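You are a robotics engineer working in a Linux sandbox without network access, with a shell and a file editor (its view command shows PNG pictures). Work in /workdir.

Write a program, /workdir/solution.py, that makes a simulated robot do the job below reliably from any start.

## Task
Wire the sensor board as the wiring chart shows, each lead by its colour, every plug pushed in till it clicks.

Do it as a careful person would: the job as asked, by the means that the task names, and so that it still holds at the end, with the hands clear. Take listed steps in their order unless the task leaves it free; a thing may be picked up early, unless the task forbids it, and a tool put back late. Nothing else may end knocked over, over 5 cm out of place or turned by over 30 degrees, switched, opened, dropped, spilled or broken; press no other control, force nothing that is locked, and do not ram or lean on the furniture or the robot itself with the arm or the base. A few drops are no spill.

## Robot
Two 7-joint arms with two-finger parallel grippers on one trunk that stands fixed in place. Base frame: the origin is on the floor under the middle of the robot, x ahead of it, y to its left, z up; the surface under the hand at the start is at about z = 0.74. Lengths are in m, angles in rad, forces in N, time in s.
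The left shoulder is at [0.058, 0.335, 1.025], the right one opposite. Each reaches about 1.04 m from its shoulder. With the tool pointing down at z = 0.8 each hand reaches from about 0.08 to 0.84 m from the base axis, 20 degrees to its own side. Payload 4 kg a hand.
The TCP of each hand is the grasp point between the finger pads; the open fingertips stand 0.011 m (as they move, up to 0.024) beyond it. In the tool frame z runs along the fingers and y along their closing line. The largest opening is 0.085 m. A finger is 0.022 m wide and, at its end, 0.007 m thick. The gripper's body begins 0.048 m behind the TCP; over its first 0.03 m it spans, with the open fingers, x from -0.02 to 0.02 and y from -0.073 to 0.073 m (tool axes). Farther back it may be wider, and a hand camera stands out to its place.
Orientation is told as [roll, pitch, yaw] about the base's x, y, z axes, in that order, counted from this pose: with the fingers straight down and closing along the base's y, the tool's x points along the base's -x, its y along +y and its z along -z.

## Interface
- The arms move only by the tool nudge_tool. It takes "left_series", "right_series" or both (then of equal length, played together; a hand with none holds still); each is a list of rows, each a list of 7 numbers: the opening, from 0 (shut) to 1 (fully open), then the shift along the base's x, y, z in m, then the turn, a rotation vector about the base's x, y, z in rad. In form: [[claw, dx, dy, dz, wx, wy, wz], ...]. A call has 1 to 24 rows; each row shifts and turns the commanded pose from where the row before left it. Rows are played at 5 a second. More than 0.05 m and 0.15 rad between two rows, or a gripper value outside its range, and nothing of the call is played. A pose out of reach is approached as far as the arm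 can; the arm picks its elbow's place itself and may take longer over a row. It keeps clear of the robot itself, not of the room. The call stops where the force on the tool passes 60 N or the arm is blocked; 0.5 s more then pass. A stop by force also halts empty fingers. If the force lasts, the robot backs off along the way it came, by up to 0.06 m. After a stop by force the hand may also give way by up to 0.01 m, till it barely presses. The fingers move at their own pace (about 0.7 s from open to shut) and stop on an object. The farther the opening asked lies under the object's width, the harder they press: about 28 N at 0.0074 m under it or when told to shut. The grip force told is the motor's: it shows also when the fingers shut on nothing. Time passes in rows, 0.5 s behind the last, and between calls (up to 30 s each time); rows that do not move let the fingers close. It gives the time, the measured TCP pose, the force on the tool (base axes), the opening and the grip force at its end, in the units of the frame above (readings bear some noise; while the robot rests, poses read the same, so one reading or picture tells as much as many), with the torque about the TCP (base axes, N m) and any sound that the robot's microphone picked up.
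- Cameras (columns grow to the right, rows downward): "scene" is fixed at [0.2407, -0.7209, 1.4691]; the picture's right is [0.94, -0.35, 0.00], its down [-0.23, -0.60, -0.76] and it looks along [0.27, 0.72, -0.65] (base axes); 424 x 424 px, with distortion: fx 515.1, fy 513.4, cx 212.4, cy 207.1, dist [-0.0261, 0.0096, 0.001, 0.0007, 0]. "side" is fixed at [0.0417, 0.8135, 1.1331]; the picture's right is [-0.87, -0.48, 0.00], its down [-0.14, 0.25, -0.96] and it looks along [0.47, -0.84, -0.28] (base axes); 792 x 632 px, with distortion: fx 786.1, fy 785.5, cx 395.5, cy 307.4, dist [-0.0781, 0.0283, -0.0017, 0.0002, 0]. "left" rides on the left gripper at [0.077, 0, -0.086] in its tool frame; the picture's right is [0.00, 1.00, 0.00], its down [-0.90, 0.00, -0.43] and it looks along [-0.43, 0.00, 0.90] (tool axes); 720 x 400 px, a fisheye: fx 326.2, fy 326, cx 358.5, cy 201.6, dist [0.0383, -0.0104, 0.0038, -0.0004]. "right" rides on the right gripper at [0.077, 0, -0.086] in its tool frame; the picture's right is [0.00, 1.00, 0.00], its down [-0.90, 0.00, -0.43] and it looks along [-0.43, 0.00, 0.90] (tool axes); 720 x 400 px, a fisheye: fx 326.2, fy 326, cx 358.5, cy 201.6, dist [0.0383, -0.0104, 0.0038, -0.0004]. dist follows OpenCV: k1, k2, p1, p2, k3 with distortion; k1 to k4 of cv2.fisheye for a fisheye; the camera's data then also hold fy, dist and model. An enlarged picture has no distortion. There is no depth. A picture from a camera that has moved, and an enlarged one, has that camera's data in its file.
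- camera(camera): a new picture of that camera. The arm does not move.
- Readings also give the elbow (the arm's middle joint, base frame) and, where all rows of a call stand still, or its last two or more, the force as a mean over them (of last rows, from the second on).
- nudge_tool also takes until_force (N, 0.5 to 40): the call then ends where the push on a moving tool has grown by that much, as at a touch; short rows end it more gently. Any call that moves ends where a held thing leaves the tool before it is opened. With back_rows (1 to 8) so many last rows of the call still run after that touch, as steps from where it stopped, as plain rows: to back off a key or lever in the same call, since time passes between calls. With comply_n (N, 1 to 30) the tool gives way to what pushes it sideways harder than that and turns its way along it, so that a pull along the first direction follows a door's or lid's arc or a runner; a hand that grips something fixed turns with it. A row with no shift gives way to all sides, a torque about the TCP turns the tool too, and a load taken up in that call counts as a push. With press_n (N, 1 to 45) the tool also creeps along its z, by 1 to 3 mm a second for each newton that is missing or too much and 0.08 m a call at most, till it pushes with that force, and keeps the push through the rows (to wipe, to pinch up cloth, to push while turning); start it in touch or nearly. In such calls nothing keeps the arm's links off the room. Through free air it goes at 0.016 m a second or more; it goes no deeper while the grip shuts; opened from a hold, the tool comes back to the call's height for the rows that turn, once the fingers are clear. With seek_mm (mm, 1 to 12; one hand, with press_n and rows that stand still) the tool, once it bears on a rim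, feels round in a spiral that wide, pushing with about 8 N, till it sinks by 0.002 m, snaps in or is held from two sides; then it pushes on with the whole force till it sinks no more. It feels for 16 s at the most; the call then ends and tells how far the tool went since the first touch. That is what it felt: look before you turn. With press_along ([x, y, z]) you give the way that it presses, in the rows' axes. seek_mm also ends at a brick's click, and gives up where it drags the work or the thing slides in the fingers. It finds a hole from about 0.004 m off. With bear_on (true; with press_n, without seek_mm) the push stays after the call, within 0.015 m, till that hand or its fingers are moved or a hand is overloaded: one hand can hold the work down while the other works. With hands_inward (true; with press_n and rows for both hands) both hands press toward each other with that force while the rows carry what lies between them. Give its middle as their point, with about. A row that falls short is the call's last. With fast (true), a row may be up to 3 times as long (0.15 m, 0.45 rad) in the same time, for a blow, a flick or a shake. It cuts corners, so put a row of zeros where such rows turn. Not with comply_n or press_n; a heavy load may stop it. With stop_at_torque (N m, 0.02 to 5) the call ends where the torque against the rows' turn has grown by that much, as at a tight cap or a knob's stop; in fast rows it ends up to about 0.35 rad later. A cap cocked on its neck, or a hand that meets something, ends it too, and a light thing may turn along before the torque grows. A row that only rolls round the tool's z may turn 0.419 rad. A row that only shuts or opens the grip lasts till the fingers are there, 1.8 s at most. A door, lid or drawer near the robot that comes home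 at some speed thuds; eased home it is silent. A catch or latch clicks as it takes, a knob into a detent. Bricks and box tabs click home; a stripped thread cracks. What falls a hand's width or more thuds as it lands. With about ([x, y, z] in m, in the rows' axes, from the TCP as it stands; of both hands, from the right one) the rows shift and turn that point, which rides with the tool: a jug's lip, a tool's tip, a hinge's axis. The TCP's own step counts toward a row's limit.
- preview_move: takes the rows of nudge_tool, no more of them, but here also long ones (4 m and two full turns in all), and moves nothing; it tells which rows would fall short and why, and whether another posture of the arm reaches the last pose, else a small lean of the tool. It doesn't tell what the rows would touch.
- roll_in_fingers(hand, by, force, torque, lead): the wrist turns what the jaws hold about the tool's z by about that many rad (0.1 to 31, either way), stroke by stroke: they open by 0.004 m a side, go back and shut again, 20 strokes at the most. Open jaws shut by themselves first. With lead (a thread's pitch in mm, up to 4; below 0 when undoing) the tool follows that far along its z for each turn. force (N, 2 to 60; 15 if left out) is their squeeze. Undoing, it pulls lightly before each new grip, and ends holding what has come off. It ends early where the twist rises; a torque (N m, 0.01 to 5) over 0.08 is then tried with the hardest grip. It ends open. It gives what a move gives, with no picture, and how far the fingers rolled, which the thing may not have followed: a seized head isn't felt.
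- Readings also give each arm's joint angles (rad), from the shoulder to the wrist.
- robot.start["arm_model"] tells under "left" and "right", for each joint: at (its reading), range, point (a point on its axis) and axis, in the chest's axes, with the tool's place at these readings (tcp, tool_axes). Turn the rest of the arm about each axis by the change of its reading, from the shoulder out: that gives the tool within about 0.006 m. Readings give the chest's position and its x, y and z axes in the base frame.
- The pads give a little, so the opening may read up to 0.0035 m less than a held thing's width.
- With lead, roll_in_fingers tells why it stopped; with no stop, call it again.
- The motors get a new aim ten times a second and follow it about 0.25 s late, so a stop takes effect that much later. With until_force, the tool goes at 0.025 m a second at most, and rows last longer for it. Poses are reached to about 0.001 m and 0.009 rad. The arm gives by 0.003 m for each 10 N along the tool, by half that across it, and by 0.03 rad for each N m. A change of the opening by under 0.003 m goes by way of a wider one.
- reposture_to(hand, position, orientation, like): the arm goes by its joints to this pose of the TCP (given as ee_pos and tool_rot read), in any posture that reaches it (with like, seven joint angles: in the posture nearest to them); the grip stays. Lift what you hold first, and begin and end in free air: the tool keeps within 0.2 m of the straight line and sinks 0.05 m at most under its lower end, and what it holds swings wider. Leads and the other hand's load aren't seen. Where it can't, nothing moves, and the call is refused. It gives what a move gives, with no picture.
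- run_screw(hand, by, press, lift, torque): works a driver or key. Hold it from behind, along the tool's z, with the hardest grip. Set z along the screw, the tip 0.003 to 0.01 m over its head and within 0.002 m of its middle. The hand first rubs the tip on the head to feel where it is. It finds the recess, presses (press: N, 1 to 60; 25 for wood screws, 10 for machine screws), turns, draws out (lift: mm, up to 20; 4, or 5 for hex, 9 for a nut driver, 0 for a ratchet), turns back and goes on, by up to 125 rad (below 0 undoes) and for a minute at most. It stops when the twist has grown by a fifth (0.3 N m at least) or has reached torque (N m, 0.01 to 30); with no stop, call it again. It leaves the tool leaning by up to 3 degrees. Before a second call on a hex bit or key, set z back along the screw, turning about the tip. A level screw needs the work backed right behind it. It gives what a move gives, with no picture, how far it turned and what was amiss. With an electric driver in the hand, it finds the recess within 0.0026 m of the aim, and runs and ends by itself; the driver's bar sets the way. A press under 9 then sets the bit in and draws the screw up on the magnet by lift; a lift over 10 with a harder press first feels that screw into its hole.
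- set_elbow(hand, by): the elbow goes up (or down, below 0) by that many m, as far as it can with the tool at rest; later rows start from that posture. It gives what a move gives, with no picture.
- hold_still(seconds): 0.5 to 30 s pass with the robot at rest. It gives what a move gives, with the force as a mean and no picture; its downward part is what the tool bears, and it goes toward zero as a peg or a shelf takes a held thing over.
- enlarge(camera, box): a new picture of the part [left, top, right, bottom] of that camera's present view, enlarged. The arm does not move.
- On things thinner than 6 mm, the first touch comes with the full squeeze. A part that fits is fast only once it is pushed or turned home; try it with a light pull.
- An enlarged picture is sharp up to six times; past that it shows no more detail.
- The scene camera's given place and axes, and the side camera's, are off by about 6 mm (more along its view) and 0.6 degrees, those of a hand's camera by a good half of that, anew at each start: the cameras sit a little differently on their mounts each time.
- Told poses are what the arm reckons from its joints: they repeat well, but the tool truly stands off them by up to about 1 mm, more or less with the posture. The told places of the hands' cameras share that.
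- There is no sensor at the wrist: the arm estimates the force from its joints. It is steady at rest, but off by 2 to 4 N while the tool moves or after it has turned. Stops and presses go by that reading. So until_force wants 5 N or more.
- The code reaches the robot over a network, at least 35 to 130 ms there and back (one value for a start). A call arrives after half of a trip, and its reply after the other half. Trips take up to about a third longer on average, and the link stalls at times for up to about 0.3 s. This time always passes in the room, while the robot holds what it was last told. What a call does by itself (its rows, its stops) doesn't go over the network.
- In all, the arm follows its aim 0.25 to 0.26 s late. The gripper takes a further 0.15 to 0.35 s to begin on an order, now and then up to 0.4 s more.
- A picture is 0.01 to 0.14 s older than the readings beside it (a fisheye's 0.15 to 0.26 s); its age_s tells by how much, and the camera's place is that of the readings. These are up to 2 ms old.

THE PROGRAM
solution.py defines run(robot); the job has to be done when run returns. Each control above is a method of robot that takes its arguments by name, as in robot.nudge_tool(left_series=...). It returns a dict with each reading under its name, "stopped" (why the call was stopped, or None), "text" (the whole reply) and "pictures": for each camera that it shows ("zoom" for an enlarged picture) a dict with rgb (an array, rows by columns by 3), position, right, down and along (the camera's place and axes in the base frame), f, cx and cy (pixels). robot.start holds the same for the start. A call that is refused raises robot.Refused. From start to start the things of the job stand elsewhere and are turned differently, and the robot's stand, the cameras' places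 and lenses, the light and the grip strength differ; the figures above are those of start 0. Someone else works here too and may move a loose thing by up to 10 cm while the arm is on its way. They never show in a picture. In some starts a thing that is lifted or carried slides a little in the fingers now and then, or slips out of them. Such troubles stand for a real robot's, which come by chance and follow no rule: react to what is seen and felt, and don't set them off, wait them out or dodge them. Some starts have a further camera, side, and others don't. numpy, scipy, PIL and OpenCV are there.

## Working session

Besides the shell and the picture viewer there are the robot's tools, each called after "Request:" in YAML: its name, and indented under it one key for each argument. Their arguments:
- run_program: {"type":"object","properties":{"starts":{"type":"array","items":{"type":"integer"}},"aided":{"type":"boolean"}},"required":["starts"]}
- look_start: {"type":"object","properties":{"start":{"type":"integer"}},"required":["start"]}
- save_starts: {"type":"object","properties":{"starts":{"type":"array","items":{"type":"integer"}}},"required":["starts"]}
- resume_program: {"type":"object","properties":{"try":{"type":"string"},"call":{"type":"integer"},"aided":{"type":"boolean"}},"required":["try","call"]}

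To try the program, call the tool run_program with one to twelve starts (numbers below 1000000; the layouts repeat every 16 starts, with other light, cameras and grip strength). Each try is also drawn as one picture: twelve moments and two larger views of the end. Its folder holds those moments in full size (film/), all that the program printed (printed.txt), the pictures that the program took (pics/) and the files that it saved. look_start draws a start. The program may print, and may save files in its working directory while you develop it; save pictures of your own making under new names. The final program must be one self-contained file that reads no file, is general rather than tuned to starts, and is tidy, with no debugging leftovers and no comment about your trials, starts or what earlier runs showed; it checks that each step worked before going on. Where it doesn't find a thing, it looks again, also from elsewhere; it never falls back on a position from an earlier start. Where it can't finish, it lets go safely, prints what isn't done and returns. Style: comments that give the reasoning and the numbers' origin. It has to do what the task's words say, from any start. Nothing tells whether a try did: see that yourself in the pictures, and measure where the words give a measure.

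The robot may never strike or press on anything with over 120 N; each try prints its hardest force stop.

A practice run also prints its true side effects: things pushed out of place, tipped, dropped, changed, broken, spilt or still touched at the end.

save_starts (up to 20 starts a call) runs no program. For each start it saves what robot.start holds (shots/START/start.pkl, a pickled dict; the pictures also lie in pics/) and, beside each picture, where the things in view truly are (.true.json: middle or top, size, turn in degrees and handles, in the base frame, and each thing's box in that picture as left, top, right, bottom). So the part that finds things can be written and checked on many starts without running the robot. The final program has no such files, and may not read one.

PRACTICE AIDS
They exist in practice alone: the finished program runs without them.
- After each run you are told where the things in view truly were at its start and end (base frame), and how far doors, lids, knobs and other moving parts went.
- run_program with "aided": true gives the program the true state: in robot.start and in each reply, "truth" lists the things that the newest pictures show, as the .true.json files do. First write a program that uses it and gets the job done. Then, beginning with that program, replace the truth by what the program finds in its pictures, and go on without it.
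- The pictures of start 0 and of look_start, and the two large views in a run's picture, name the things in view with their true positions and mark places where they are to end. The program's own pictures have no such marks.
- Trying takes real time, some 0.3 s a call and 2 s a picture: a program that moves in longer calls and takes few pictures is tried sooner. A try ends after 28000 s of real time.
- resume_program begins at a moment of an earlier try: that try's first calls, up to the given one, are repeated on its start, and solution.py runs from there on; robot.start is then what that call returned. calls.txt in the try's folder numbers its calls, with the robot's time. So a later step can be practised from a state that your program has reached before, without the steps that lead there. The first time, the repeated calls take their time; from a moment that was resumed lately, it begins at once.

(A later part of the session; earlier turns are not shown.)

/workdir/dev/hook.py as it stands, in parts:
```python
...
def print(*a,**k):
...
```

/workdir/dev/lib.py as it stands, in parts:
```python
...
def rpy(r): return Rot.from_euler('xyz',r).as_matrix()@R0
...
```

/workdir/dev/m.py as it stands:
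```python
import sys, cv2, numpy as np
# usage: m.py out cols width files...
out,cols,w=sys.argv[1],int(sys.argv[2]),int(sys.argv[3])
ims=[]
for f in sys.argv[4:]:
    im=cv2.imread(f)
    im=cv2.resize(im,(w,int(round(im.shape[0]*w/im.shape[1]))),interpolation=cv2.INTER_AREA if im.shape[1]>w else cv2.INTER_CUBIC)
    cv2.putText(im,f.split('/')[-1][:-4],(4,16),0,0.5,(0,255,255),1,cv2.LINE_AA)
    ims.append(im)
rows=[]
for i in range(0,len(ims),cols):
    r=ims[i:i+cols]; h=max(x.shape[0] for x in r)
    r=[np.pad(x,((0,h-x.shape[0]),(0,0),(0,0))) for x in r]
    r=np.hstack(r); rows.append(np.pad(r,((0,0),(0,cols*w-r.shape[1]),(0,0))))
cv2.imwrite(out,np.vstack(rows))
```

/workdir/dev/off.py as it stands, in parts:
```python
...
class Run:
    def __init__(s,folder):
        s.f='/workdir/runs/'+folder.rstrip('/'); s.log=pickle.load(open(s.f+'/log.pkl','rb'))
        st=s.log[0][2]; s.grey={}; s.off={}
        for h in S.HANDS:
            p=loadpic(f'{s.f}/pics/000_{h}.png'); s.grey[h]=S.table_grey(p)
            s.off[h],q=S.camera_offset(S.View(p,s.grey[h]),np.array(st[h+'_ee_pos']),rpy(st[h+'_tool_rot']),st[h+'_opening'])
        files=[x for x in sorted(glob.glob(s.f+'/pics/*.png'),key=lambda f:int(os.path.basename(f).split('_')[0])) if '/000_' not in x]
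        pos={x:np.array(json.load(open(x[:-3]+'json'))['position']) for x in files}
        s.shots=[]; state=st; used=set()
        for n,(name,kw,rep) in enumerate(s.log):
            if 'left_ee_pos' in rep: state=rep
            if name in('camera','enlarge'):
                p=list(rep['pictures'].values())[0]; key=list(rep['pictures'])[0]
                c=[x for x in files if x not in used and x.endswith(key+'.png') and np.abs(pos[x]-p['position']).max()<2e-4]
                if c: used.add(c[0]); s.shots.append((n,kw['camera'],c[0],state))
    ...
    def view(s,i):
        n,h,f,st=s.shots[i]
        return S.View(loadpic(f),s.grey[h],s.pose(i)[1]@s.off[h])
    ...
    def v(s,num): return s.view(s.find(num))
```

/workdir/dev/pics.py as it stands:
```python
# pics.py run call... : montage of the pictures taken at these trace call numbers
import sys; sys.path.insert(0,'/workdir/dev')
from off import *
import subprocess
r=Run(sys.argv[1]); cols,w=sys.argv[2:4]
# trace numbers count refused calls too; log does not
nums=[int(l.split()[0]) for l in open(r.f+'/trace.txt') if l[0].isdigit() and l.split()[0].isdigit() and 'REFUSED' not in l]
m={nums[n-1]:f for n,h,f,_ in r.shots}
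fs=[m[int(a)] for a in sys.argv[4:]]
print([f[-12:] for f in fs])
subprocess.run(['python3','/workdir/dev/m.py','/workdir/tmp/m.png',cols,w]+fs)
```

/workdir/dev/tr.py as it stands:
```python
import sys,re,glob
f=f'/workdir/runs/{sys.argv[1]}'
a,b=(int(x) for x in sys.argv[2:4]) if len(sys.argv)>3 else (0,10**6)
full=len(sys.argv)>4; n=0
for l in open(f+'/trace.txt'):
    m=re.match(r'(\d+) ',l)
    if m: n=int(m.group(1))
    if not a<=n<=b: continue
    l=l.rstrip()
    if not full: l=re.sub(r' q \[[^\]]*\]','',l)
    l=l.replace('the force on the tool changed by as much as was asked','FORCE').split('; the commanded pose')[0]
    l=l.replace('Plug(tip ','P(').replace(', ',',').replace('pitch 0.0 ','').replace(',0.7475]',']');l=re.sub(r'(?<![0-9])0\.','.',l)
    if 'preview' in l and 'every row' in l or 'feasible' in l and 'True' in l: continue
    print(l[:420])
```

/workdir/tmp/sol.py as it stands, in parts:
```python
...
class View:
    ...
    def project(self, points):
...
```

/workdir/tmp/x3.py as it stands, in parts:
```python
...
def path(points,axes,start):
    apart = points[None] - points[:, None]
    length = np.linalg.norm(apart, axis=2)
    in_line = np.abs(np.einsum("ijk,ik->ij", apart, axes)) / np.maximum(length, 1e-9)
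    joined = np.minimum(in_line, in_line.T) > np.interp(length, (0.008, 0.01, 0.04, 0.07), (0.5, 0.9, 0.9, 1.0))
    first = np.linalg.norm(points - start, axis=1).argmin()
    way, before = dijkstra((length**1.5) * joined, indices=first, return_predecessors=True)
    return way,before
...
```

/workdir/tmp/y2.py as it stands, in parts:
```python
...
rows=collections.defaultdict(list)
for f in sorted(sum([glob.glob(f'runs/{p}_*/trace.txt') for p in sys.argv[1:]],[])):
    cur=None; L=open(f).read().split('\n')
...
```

View /workdir/tmp/m.png

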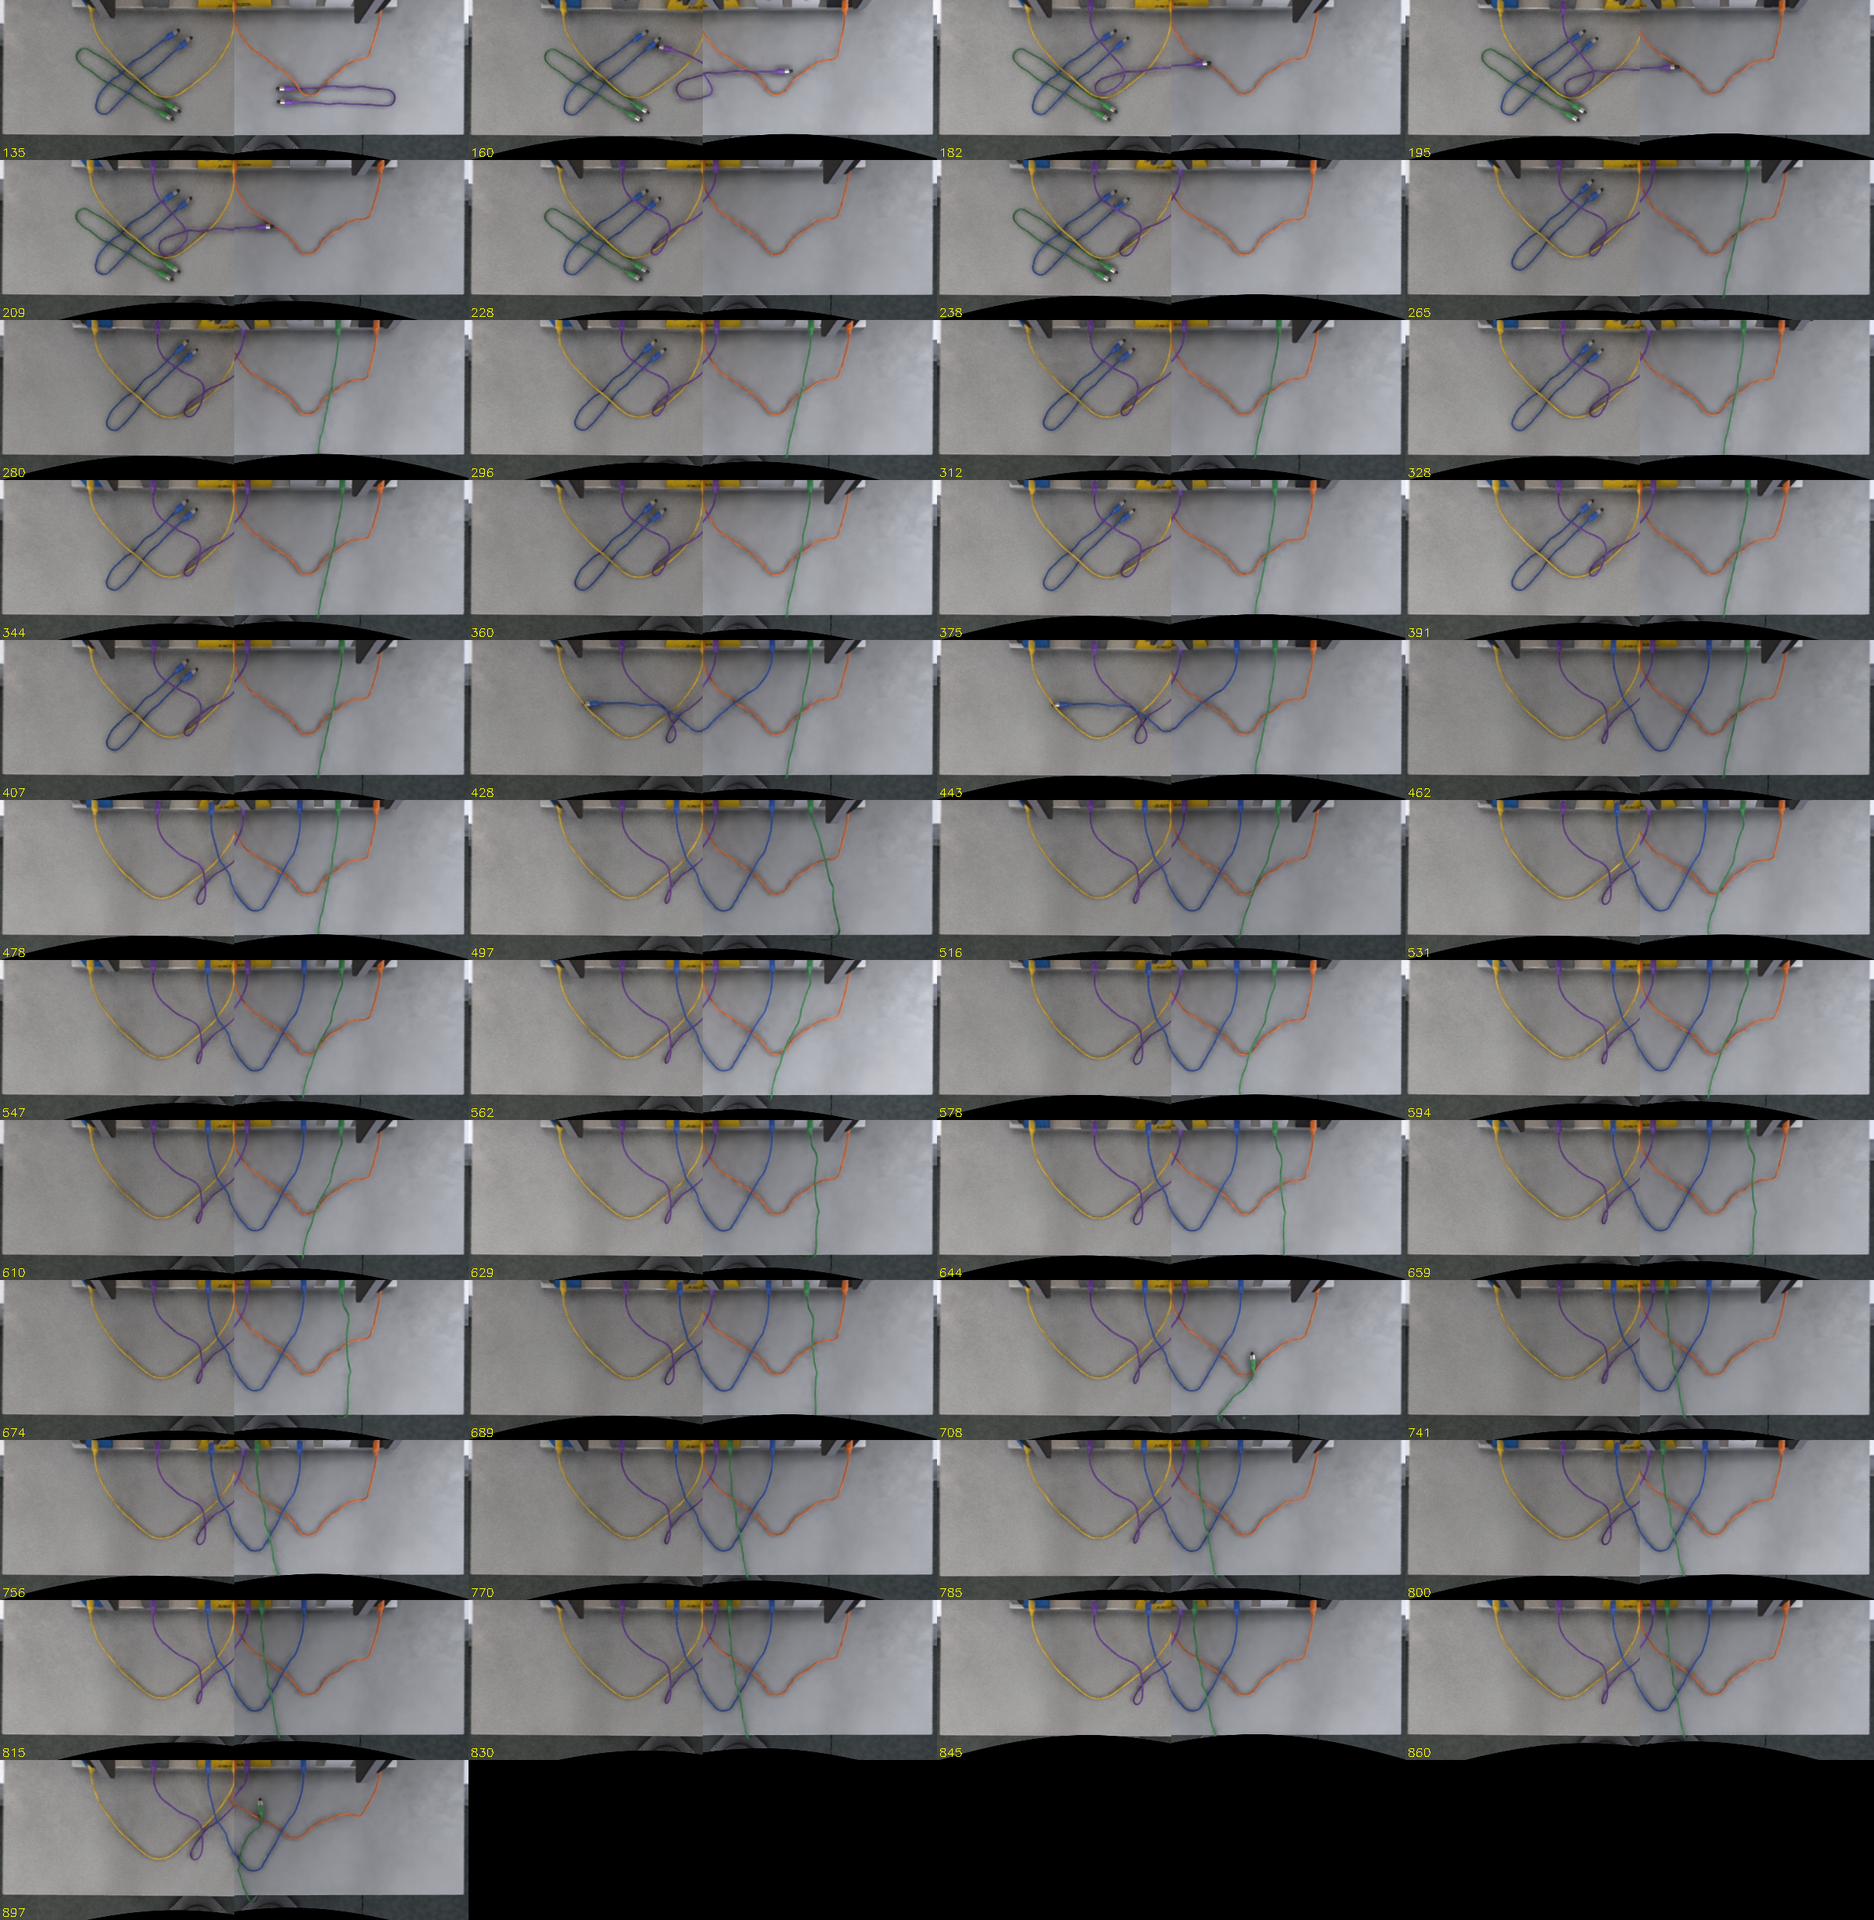

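```bash
cd /workdir && python3 dev/tr.py 024_start131 238 261 | cut -c1-200; python3 dev/tr.py 024_start131 690 760 | grep -v "camera\|extr" | cut -c1-200 | head -50; python3 dev/pics.py 024_start131 4 500 270 285 301 317 521 536 746 761
```

```text
238 camera r
   > table 1: 76/182/-54 98/145/-48 | 6: 295/199/-120 272/181/-120
   > extr 1 76 8.0 None
   > extr 1 98 8.0 None
   > extr 6 295 8.0 None
   > extr 6 272 8.0 None
## plug_in [right,lead 6,P([.2993,.1702] yaw -120 sc .95),port 6,None]
239 nudge l t498 [.3207,.5598,1.1] [.0,.0,.0] F [1.3,-.3,-1.5] op .0853
240 preview r right hand would fall short: row 2,3,4,5,6 (row 2: joint 5,7 at its end (1 is at the shoulder); short by .037 m and .175 rad; another posture o
## plug_in [right,lead 6,P([.3223,.1527] yaw -120 sc .93),port 6,None]
241 preview r right hand would fall short: row 2,3,4,5,6 (row 2: joint 5,7 at its end (1 is at the shoulder); short by .026 m and .122 rad; another posture o
## plug_in [left,lead 6,P([.3223,.1527] yaw -120 sc .93),the device for port 6,None]
242 nudge r t501 [.3204,-.5593,1.1003] [-.0,.0,.0] F [.6,1.0,-.3] op .0853
244 nudge l t506 [.3408,.185,.8213] [.0,-.23,-2.1] F [-1.3,-.4,.3] op .036
245 enlarge l
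   > fit_lying_plug  = P([.3269,.148] yaw -121 sc 1.00)
   > clutter 1 ooo
246 nudge l t508 [.3409,.1851,.8213] [.0,-.23,-2.1] F [-1.6,-.6,.2] op .022
247 nudge l t510 [.3464,.1817,.7884] [-.0,-.23,-2.12] F [.0,1.3,.4] op .022
248 nudge l t511 [.3471,.1806,.767] [-.0,-.23,-2.12] F [-.2,-.3,1.8] op .022
## squeeze [left,lead 6,H([.345,.177] yaw -121 s .034)]
249 nudge l t513 [.3472,.1806,.7672] [-.0,-.23,-2.12] F [-.2,-.5,1.5] op .0147
250 nudge l t518 [.4659,-.1618,.8517] [-.24,-.23,-.86] F [-.2,-.2,-1.5] op .0147
251 nudge l t521 [.5139,-.2768,.8235] [-.41,-.21,.1] F [-.2,-2.1,-.5] op .0147
252 enlarge l
   > fit_held_plug  = P([.5525,-.2849,.8048] yaw -1 pitch .2 sc .93)
   > sockets []
253 nudge l t523 [.5673,-.2764,.8086] [-.41,-.21,.11] F [-1.1,-.7,-.1] op .0147
254 nudge l t526 [.573,-.28,.8075] [-.4,-.18,.09] F [-.7,.3,.1] op .0147 stopped in row 8 (left hand): FORCE
255 nudge l t528 [.5133,-.2762,.8239] [-.4,-.21,.1] F [2.1,.5,-1.1] op .0147
256 enlarge l
   > fit_held_plug  = P([.5508,-.2838,.8036] yaw 0 pitch -1.8 sc .93)
   > sockets [(-2.3,.9,.92)]
257 nudge l t530 [.5678,-.2788,.8097] [-.42,-.24,.11] F [1.1,.2,-1.1] op .0147
258 nudge l t532 [.5827,-.2783,.8104] [-.41,-.23,.1] F [-3.8,2.5,1.5] op .0147 heard: snap stopped in row 9 (left hand): FORCE
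PRINT lead 6: clicked into the device for port 6.
259 nudge l t533 [.5832,-.2795,.8099] [-.41,-.24,.11] F [.1,1.0,.4] op .0213
260 nudge l t534 [.5729,-.2641,.845] [-.41,-.24,.11] F [.8,.0,-.4] op .0213
261 nudge l t536 [.5527,-.2647,.9356] [-.42,-.24,.11] F [1.4,-.2,-.2] op .0365
690 nudge l t1367 [.3202,.5598,1.1004] [-.0,.0,-.0] F [1.5,.1,-1.7] op .0853
692 nudge r t1370 [.3835,-.3194,.8185] [.0,.0,.17] F [-1.5,1.6,-2.6] op .036
693 enlarge r
   > clutter 24 oooooooooo
694 nudge r t1372 [.3836,-.3195,.8186] [-.0,.0,.17] F [-1.6,1.5,-3.1] op .014
695 nudge r t1373 [.3824,-.3082,.7853] [.0,.0,-.1] F [.7,1.8,-3.8] op .014
696 nudge r t1374 [.3844,-.3086,.7645] [.0,.0,-.1] F [.3,.2,4.8] op .014
## squeeze [right,lead 6,H([.383,-.308] yaw 174 s .449),0]
697 nudge r t1376 [.3844,-.309,.7643] [.0,.0,-.1] F [-1.1,-1.4,2.2] op .002
## lay_down [right,lead 6,H([.383,-.308] yaw 174 s .449),[.2674,-.3173,.7422]]
699 nudge r t1377 [.3885,-.3087,.7656] [.0,.0,-.1] F [-1.2,-.2,-.6] op .002
700 nudge r t1393 [.5235,-.11,.7831] [.0,.0,-.1] F [.5,-5.1,.7] op .002
701 nudge r t1394 [.5242,-.1093,.7664] [.0,.0,-.1] F [.4,-1.3,-.1] op .002
702 nudge r t1396 [.5238,-.1089,.766] [.0,.0,-.1] F [-.4,1.4,-.3] op .0205
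703 nudge r t1397 [.5235,-.1089,.8056] [.0,.0,-.1] F [.0,2.2,-2.4] op .0205
704 nudge r t1398 [.5053,-.1133,.8939] [.0,.0,-.1] F [2.4,-4.2,-7.2] op .0367
PRINT lead 6: shifted by a hold 449 mm from its tip.
705 nudge r t1400 [.3669,-.1551,1.0662] [-.0,.0,.01] F [.4,1.7,-1.0] op .0853 heard: pop
707 nudge l t1404 [.367,.1607,1.0639] [.0,-.0,.01] F [2.7,2.1,-.7] op .0853
   > table 6: 206/-227/6
## plug_in [left,lead 6,P([.438,-.2238] yaw 6 sc .94),port 6,None]
709 nudge r t1408 [.3209,-.5591,1.1] [.0,-.0,-.0] F [-1.2,1.0,-1.0] op .0853
711 nudge l t1411 [.3999,-.2283,.8221] [-.0,-.22,.1] F [2.7,.1,.8] op .036
712 enlarge l
   > fit_lying_plug  = P([.4366,-.225] yaw 4 sc 1.00)
   > clutter 25 HHH
713 nudge l t1413 [.3995,-.2279,.8219] [.0,-.23,.1] F [2.9,.1,1.3] op .022
714 nudge l t1414 [.397,-.2277,.7924] [.0,-.23,.06] F [2.3,1.0,.3] op .022
715 nudge l t1415 [.398,-.2279,.7719] [-.0,-.23,.06] F [-1.4,1.3,4.3] op .022
## squeeze [left,lead 6,H([.403,-.227] yaw 4 s .034)]
716 nudge l t1417 [.3985,-.2283,.7723] [-.0,-.23,.07] F [-.6,.2,3.1] op .0145
717 nudge l t1420 [.5126,-.086,.8279] [.0,-.23,.0] F [-.2,-.9,-1.0] op .0145
718 enlarge l
   > fit_held_plug  = P([.5509,-.0856,.8045] yaw 0 pitch 2.5 sc .87)
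   > sockets [(-.4,.9,.93)]
719 nudge l t1423 [.5691,-.0852,.8162] [-.0,-.19,-.01] F [-1.5,-.9,1.1] op .0145
720 nudge l t1425 [.5857,-.0855,.8152] [.0,-.17,-.0] F [-1.1,.3,-2.6] op .0145 heard: snap stopped in row 9 (left hand): FORCE
PRINT lead 6: clicked into port 6.
721 nudge l t1426 [.5861,-.0866,.8162] [-.0,-.18,-.0] F [.8,.1,-2.3] op .0213
722 nudge l t1428 [.5785,-.0854,.8556] [-.0,-.18,-.0] F [2.2,1.0,-2.1] op .0213
723 nudge l t1429 [.559,-.0868,.9458] [.0,-.19,-.0] F [.8,.3,-2.4] op .0365
## check_seated []
724 nudge l t1432 [.5256,.2905,.9118] [.0,-.42,.0] F [.7,-1.2,-1.9] op .0853
725 enlarge l
   > sockets []
   > shows_plugged  = True
726 enlarge l
   > sockets []
   > shows_plugged  = True
727 nudge l t1434 [.5267,-.0006,.9134] [-.0,-.42,.0] F [1.9,-.9,-2.6] op .0853Traceback (most recent call last):
  File "/workdir/dev/pics.py", line 9, in <module>
    fs=[m[int(a)] for a in sys.argv[4:]]
        ~^^^^^^^^
KeyError: 761
```

View /workdir/tmp/m.png

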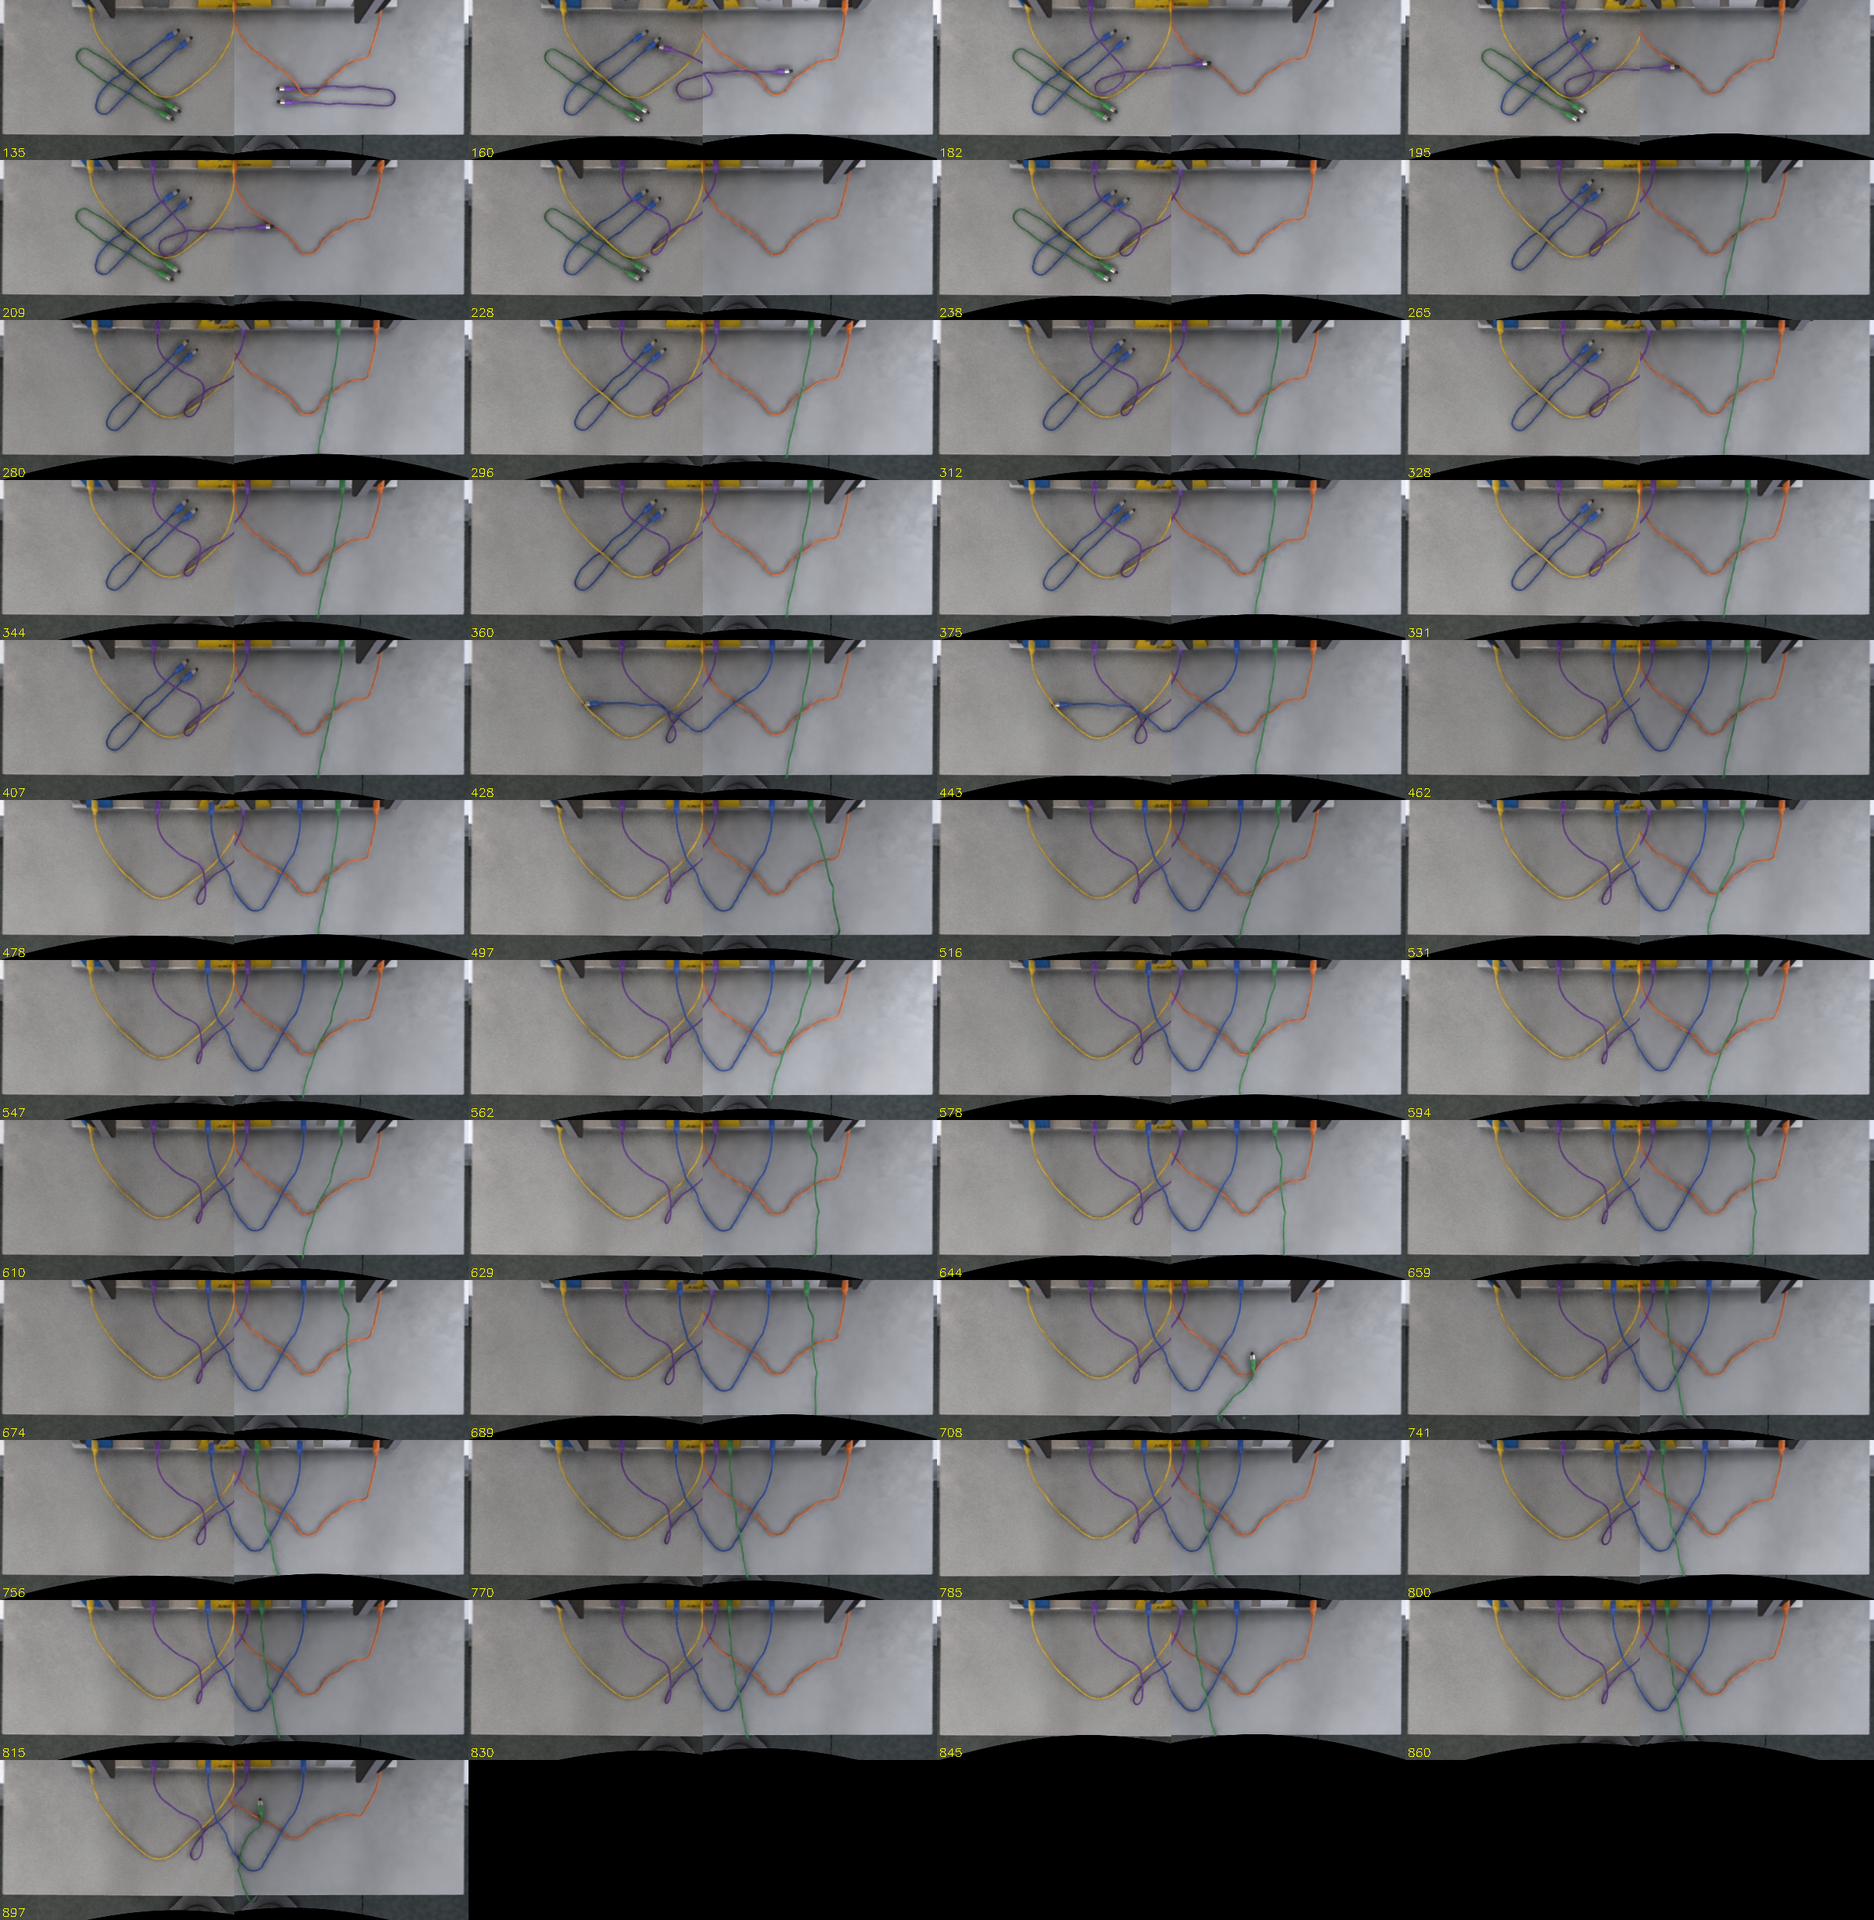

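```bash
cd /workdir && cat > tmp/y3.py <<'E'
import sys; sys.path[:0]=['/workdir/dev','/workdir/tmp']
from off import *
import re
name=sys.argv[1]; r=Run(name)
lines=open(r.f+'/trace.txt').read().split('\n')
nums=[int(l.split()[0]) for l in lines if l[:1].isdigit() and l.split()[0].isdigit() and 'REFUSED' not in l]
idx={nums[n-1]:i for i,(n,h,f,_) in enumerate(r.shots)}
ims=[]
for c in map(int,sys.argv[2:]):
    e=max(k for k in idx if k<=c); i=idx[e]; v=r.view(i); h=r.shots[i][1]
    rep=r.log[nums.index(c)+1][2]; tcp=np.array(rep[h+'_ee_pos']); R=rpy(rep[h+'_tool_rot']); op=rep[h+'_opening']
    im=cv2.imread(r.shots[i][2])
    for s in (-1,1):
        q=np.array([[x,s*y,0.0235] for x,y in ((-.011,op/2),(.011,op/2),(.011,op/2+.007),(-.011,op/2+.007))])
        cv2.polylines(im,[v.project(tcp+q@R.T).round().astype(np.int32)],True,(0,0,255),1)
    u=v.project(tcp+0.0235*R[:,2]).astype(int); im=cv2.copyMakeBorder(im,200,200,200,200,0)[u[1]:u[1]+400,u[0]:u[0]+400]
    cv2.putText(im,f'{c} z{tcp[2]:.4f}',(5,20),0,.6,(0,255,255),1); ims.append(im)
while len(ims)%4: ims.append(0*ims[0])
cv2.imwrite('tmp/m.png',np.vstack([np.hstack(ims[k:k+4]) for k in range(0,len(ims),4)]))
E
python3 tmp/y3.py 024_start131 273 288 304 320 524 539 749 763
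```

```text
(no output)
```

View /workdir/tmp/m.png

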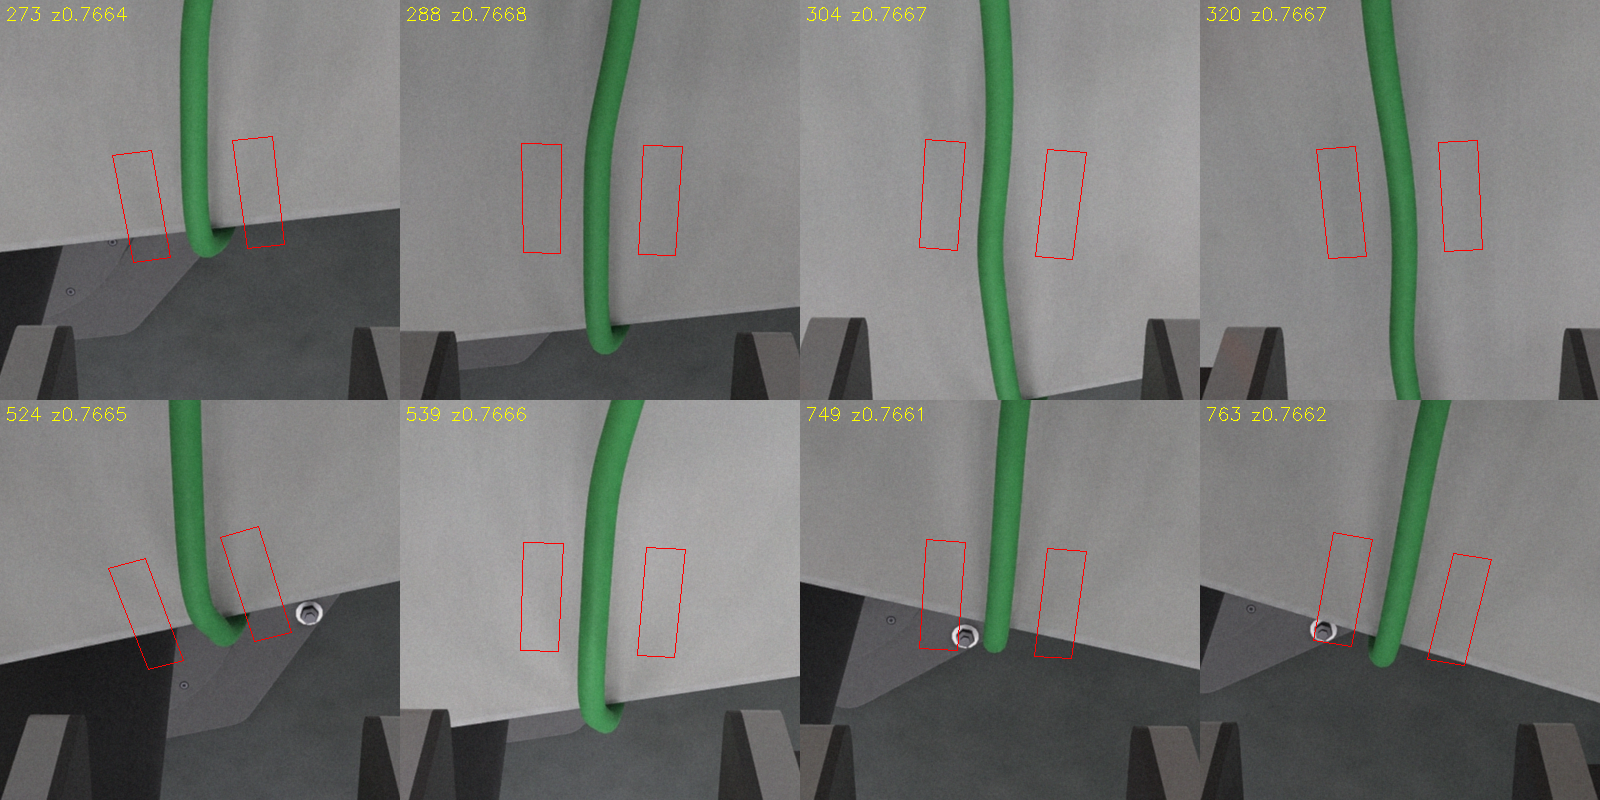

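```bash
cd /workdir && cat > tmp/y4.py <<'E'
import re,glob,sys,numpy as np,collections
for f in sorted(sum([glob.glob(f'runs/{p}_*/trace.txt') for p in sys.argv[1:]],[])):
    L=open(f).read().split('\n'); cur=''; cl=''; out=[]
    for i,l in enumerate(L):
        if l.startswith('## ') and l.split()[1] in('plug_in','shift','push_home'): cur=l.split()[1][:2]; plug=False
        if 'fit_lying' in l: plug=True
        if '> clutter' in l: cl=''.join(l.split()[3:])[:6]
        if 'way down' in l:
            m=re.match(r'(\d+) nudge (.) t\d+ (\[.*?\]) (\[.*?\])',L[i-1]); p=eval(m.group(3)); r=eval(m.group(4))
            low=p[2]-0.0235*np.cos(r[1])*np.cos(r[0])-0.011*abs(r[1])-0.018*abs(r[0])-0.74
            out.append(f"{m.group(1)}{m.group(2)}:{cur}{'P' if plug else 'c'}{cl[:1]}{low*1000:.1f}")
        if 'meet the board' in l:
            k=[x for x in L[i-4:i] if 'fit_held' in x][0]; n=[x for x in L[i-6:i] if re.match(r'\d+ nudge',x)][-1]
            m=re.match(r'(\d+) nudge (.) t\d+ (\[.*?\]) (\[.*?\])',n); p=np.array(eval(m.group(3))); t=np.array(eval(re.search(r'tip (\[.*?\])',k).group(1)))
            out.append(f"MB{m.group(1)} d{((t-p)*1000).round(1).tolist()} {k.split('yaw')[1]} r{m.group(4)}")
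    if out: print(f.split('/')[1],' '.join(out))
E
python3 tmp/y4.py 021 022 024
```

```text
021_start100 105l:shco4.4 118l:shco2.5 218r:shPH14.6
021_start103 MB387 d[33.7, -0.2, -12.9]  -0 pitch 10.2 sc 0.57) r[-0.0, -0.19, -0.0]
021_start110 MB229 d[11.0, 1.0, -7.7]  -0 pitch 13.3 sc 0.53) r[-0.0, -0.88, 0.01] 475r:puco40.0
022_start113 151r:plPo6.6 255r:shc(8.0 269r:shc(7.1 596r:shc(2.5
022_start114 377r:puco46.3 398r:puco44.1
022_start116 254r:plPH14.5 277r:shPo9.7
022_start120 224l:shco3.7 383r:puco45.6 449r:puco40.2 470r:puco40.0
022_start121 58l:shco4.7
022_start122 231r:plPH8.1 244l:shc(9.0
024_start112 241l:shco4.2
024_start125 MB36 d[38.8, -7.3, -16.8]  -0 pitch 0.8 sc 0.94) r[-0.41, -0.21, 0.09] 264r:shco4.3 MB311 d[38.6, 4.5, -18.4]  0 pitch 0.9 sc 1.00) r[0.21, -0.23, -0.04]
024_start126 MB163 d[36.4, -7.5, -18.0]  1 pitch 1.0 sc 0.78) r[-0.42, -0.22, 0.11]
024_start129 272r:shc(4.3 286r:shPo4.2
024_start130 MB88 d[40.2, -6.9, -16.3]  1 pitch 2.7 sc 1.00) r[-0.41, -0.22, 0.1]
024_start131 MB147 d[39.5, 4.6, -17.7]  0 pitch 1.6 sc 1.00) r[0.2, -0.22, -0.04] 189r:plPH11.3 202l:shco2.6 273l:shco2.9 288l:shco3.3 304l:shco3.2 320l:shco3.2 336l:shco3.1 352l:shco3.2 368l:shco3.0 383l:shco3.3 399l:shco3.4 470l:shco3.3 524l:shco3.0 539l:shco3.1 555l:shco2.9 570l:shco3.2 586l:shco3.3 602l:shco2.9 637l:shco3.3 652l:shco3.3 667l:shco3.2 682l:shco3.4 749l:shco2.6 763l:shco2.7 778l:shco2.7 793l:shco2.8 808l:shco2.9 823l:shco2.8 837l:shc(6.0 853l:shc(3.1
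```

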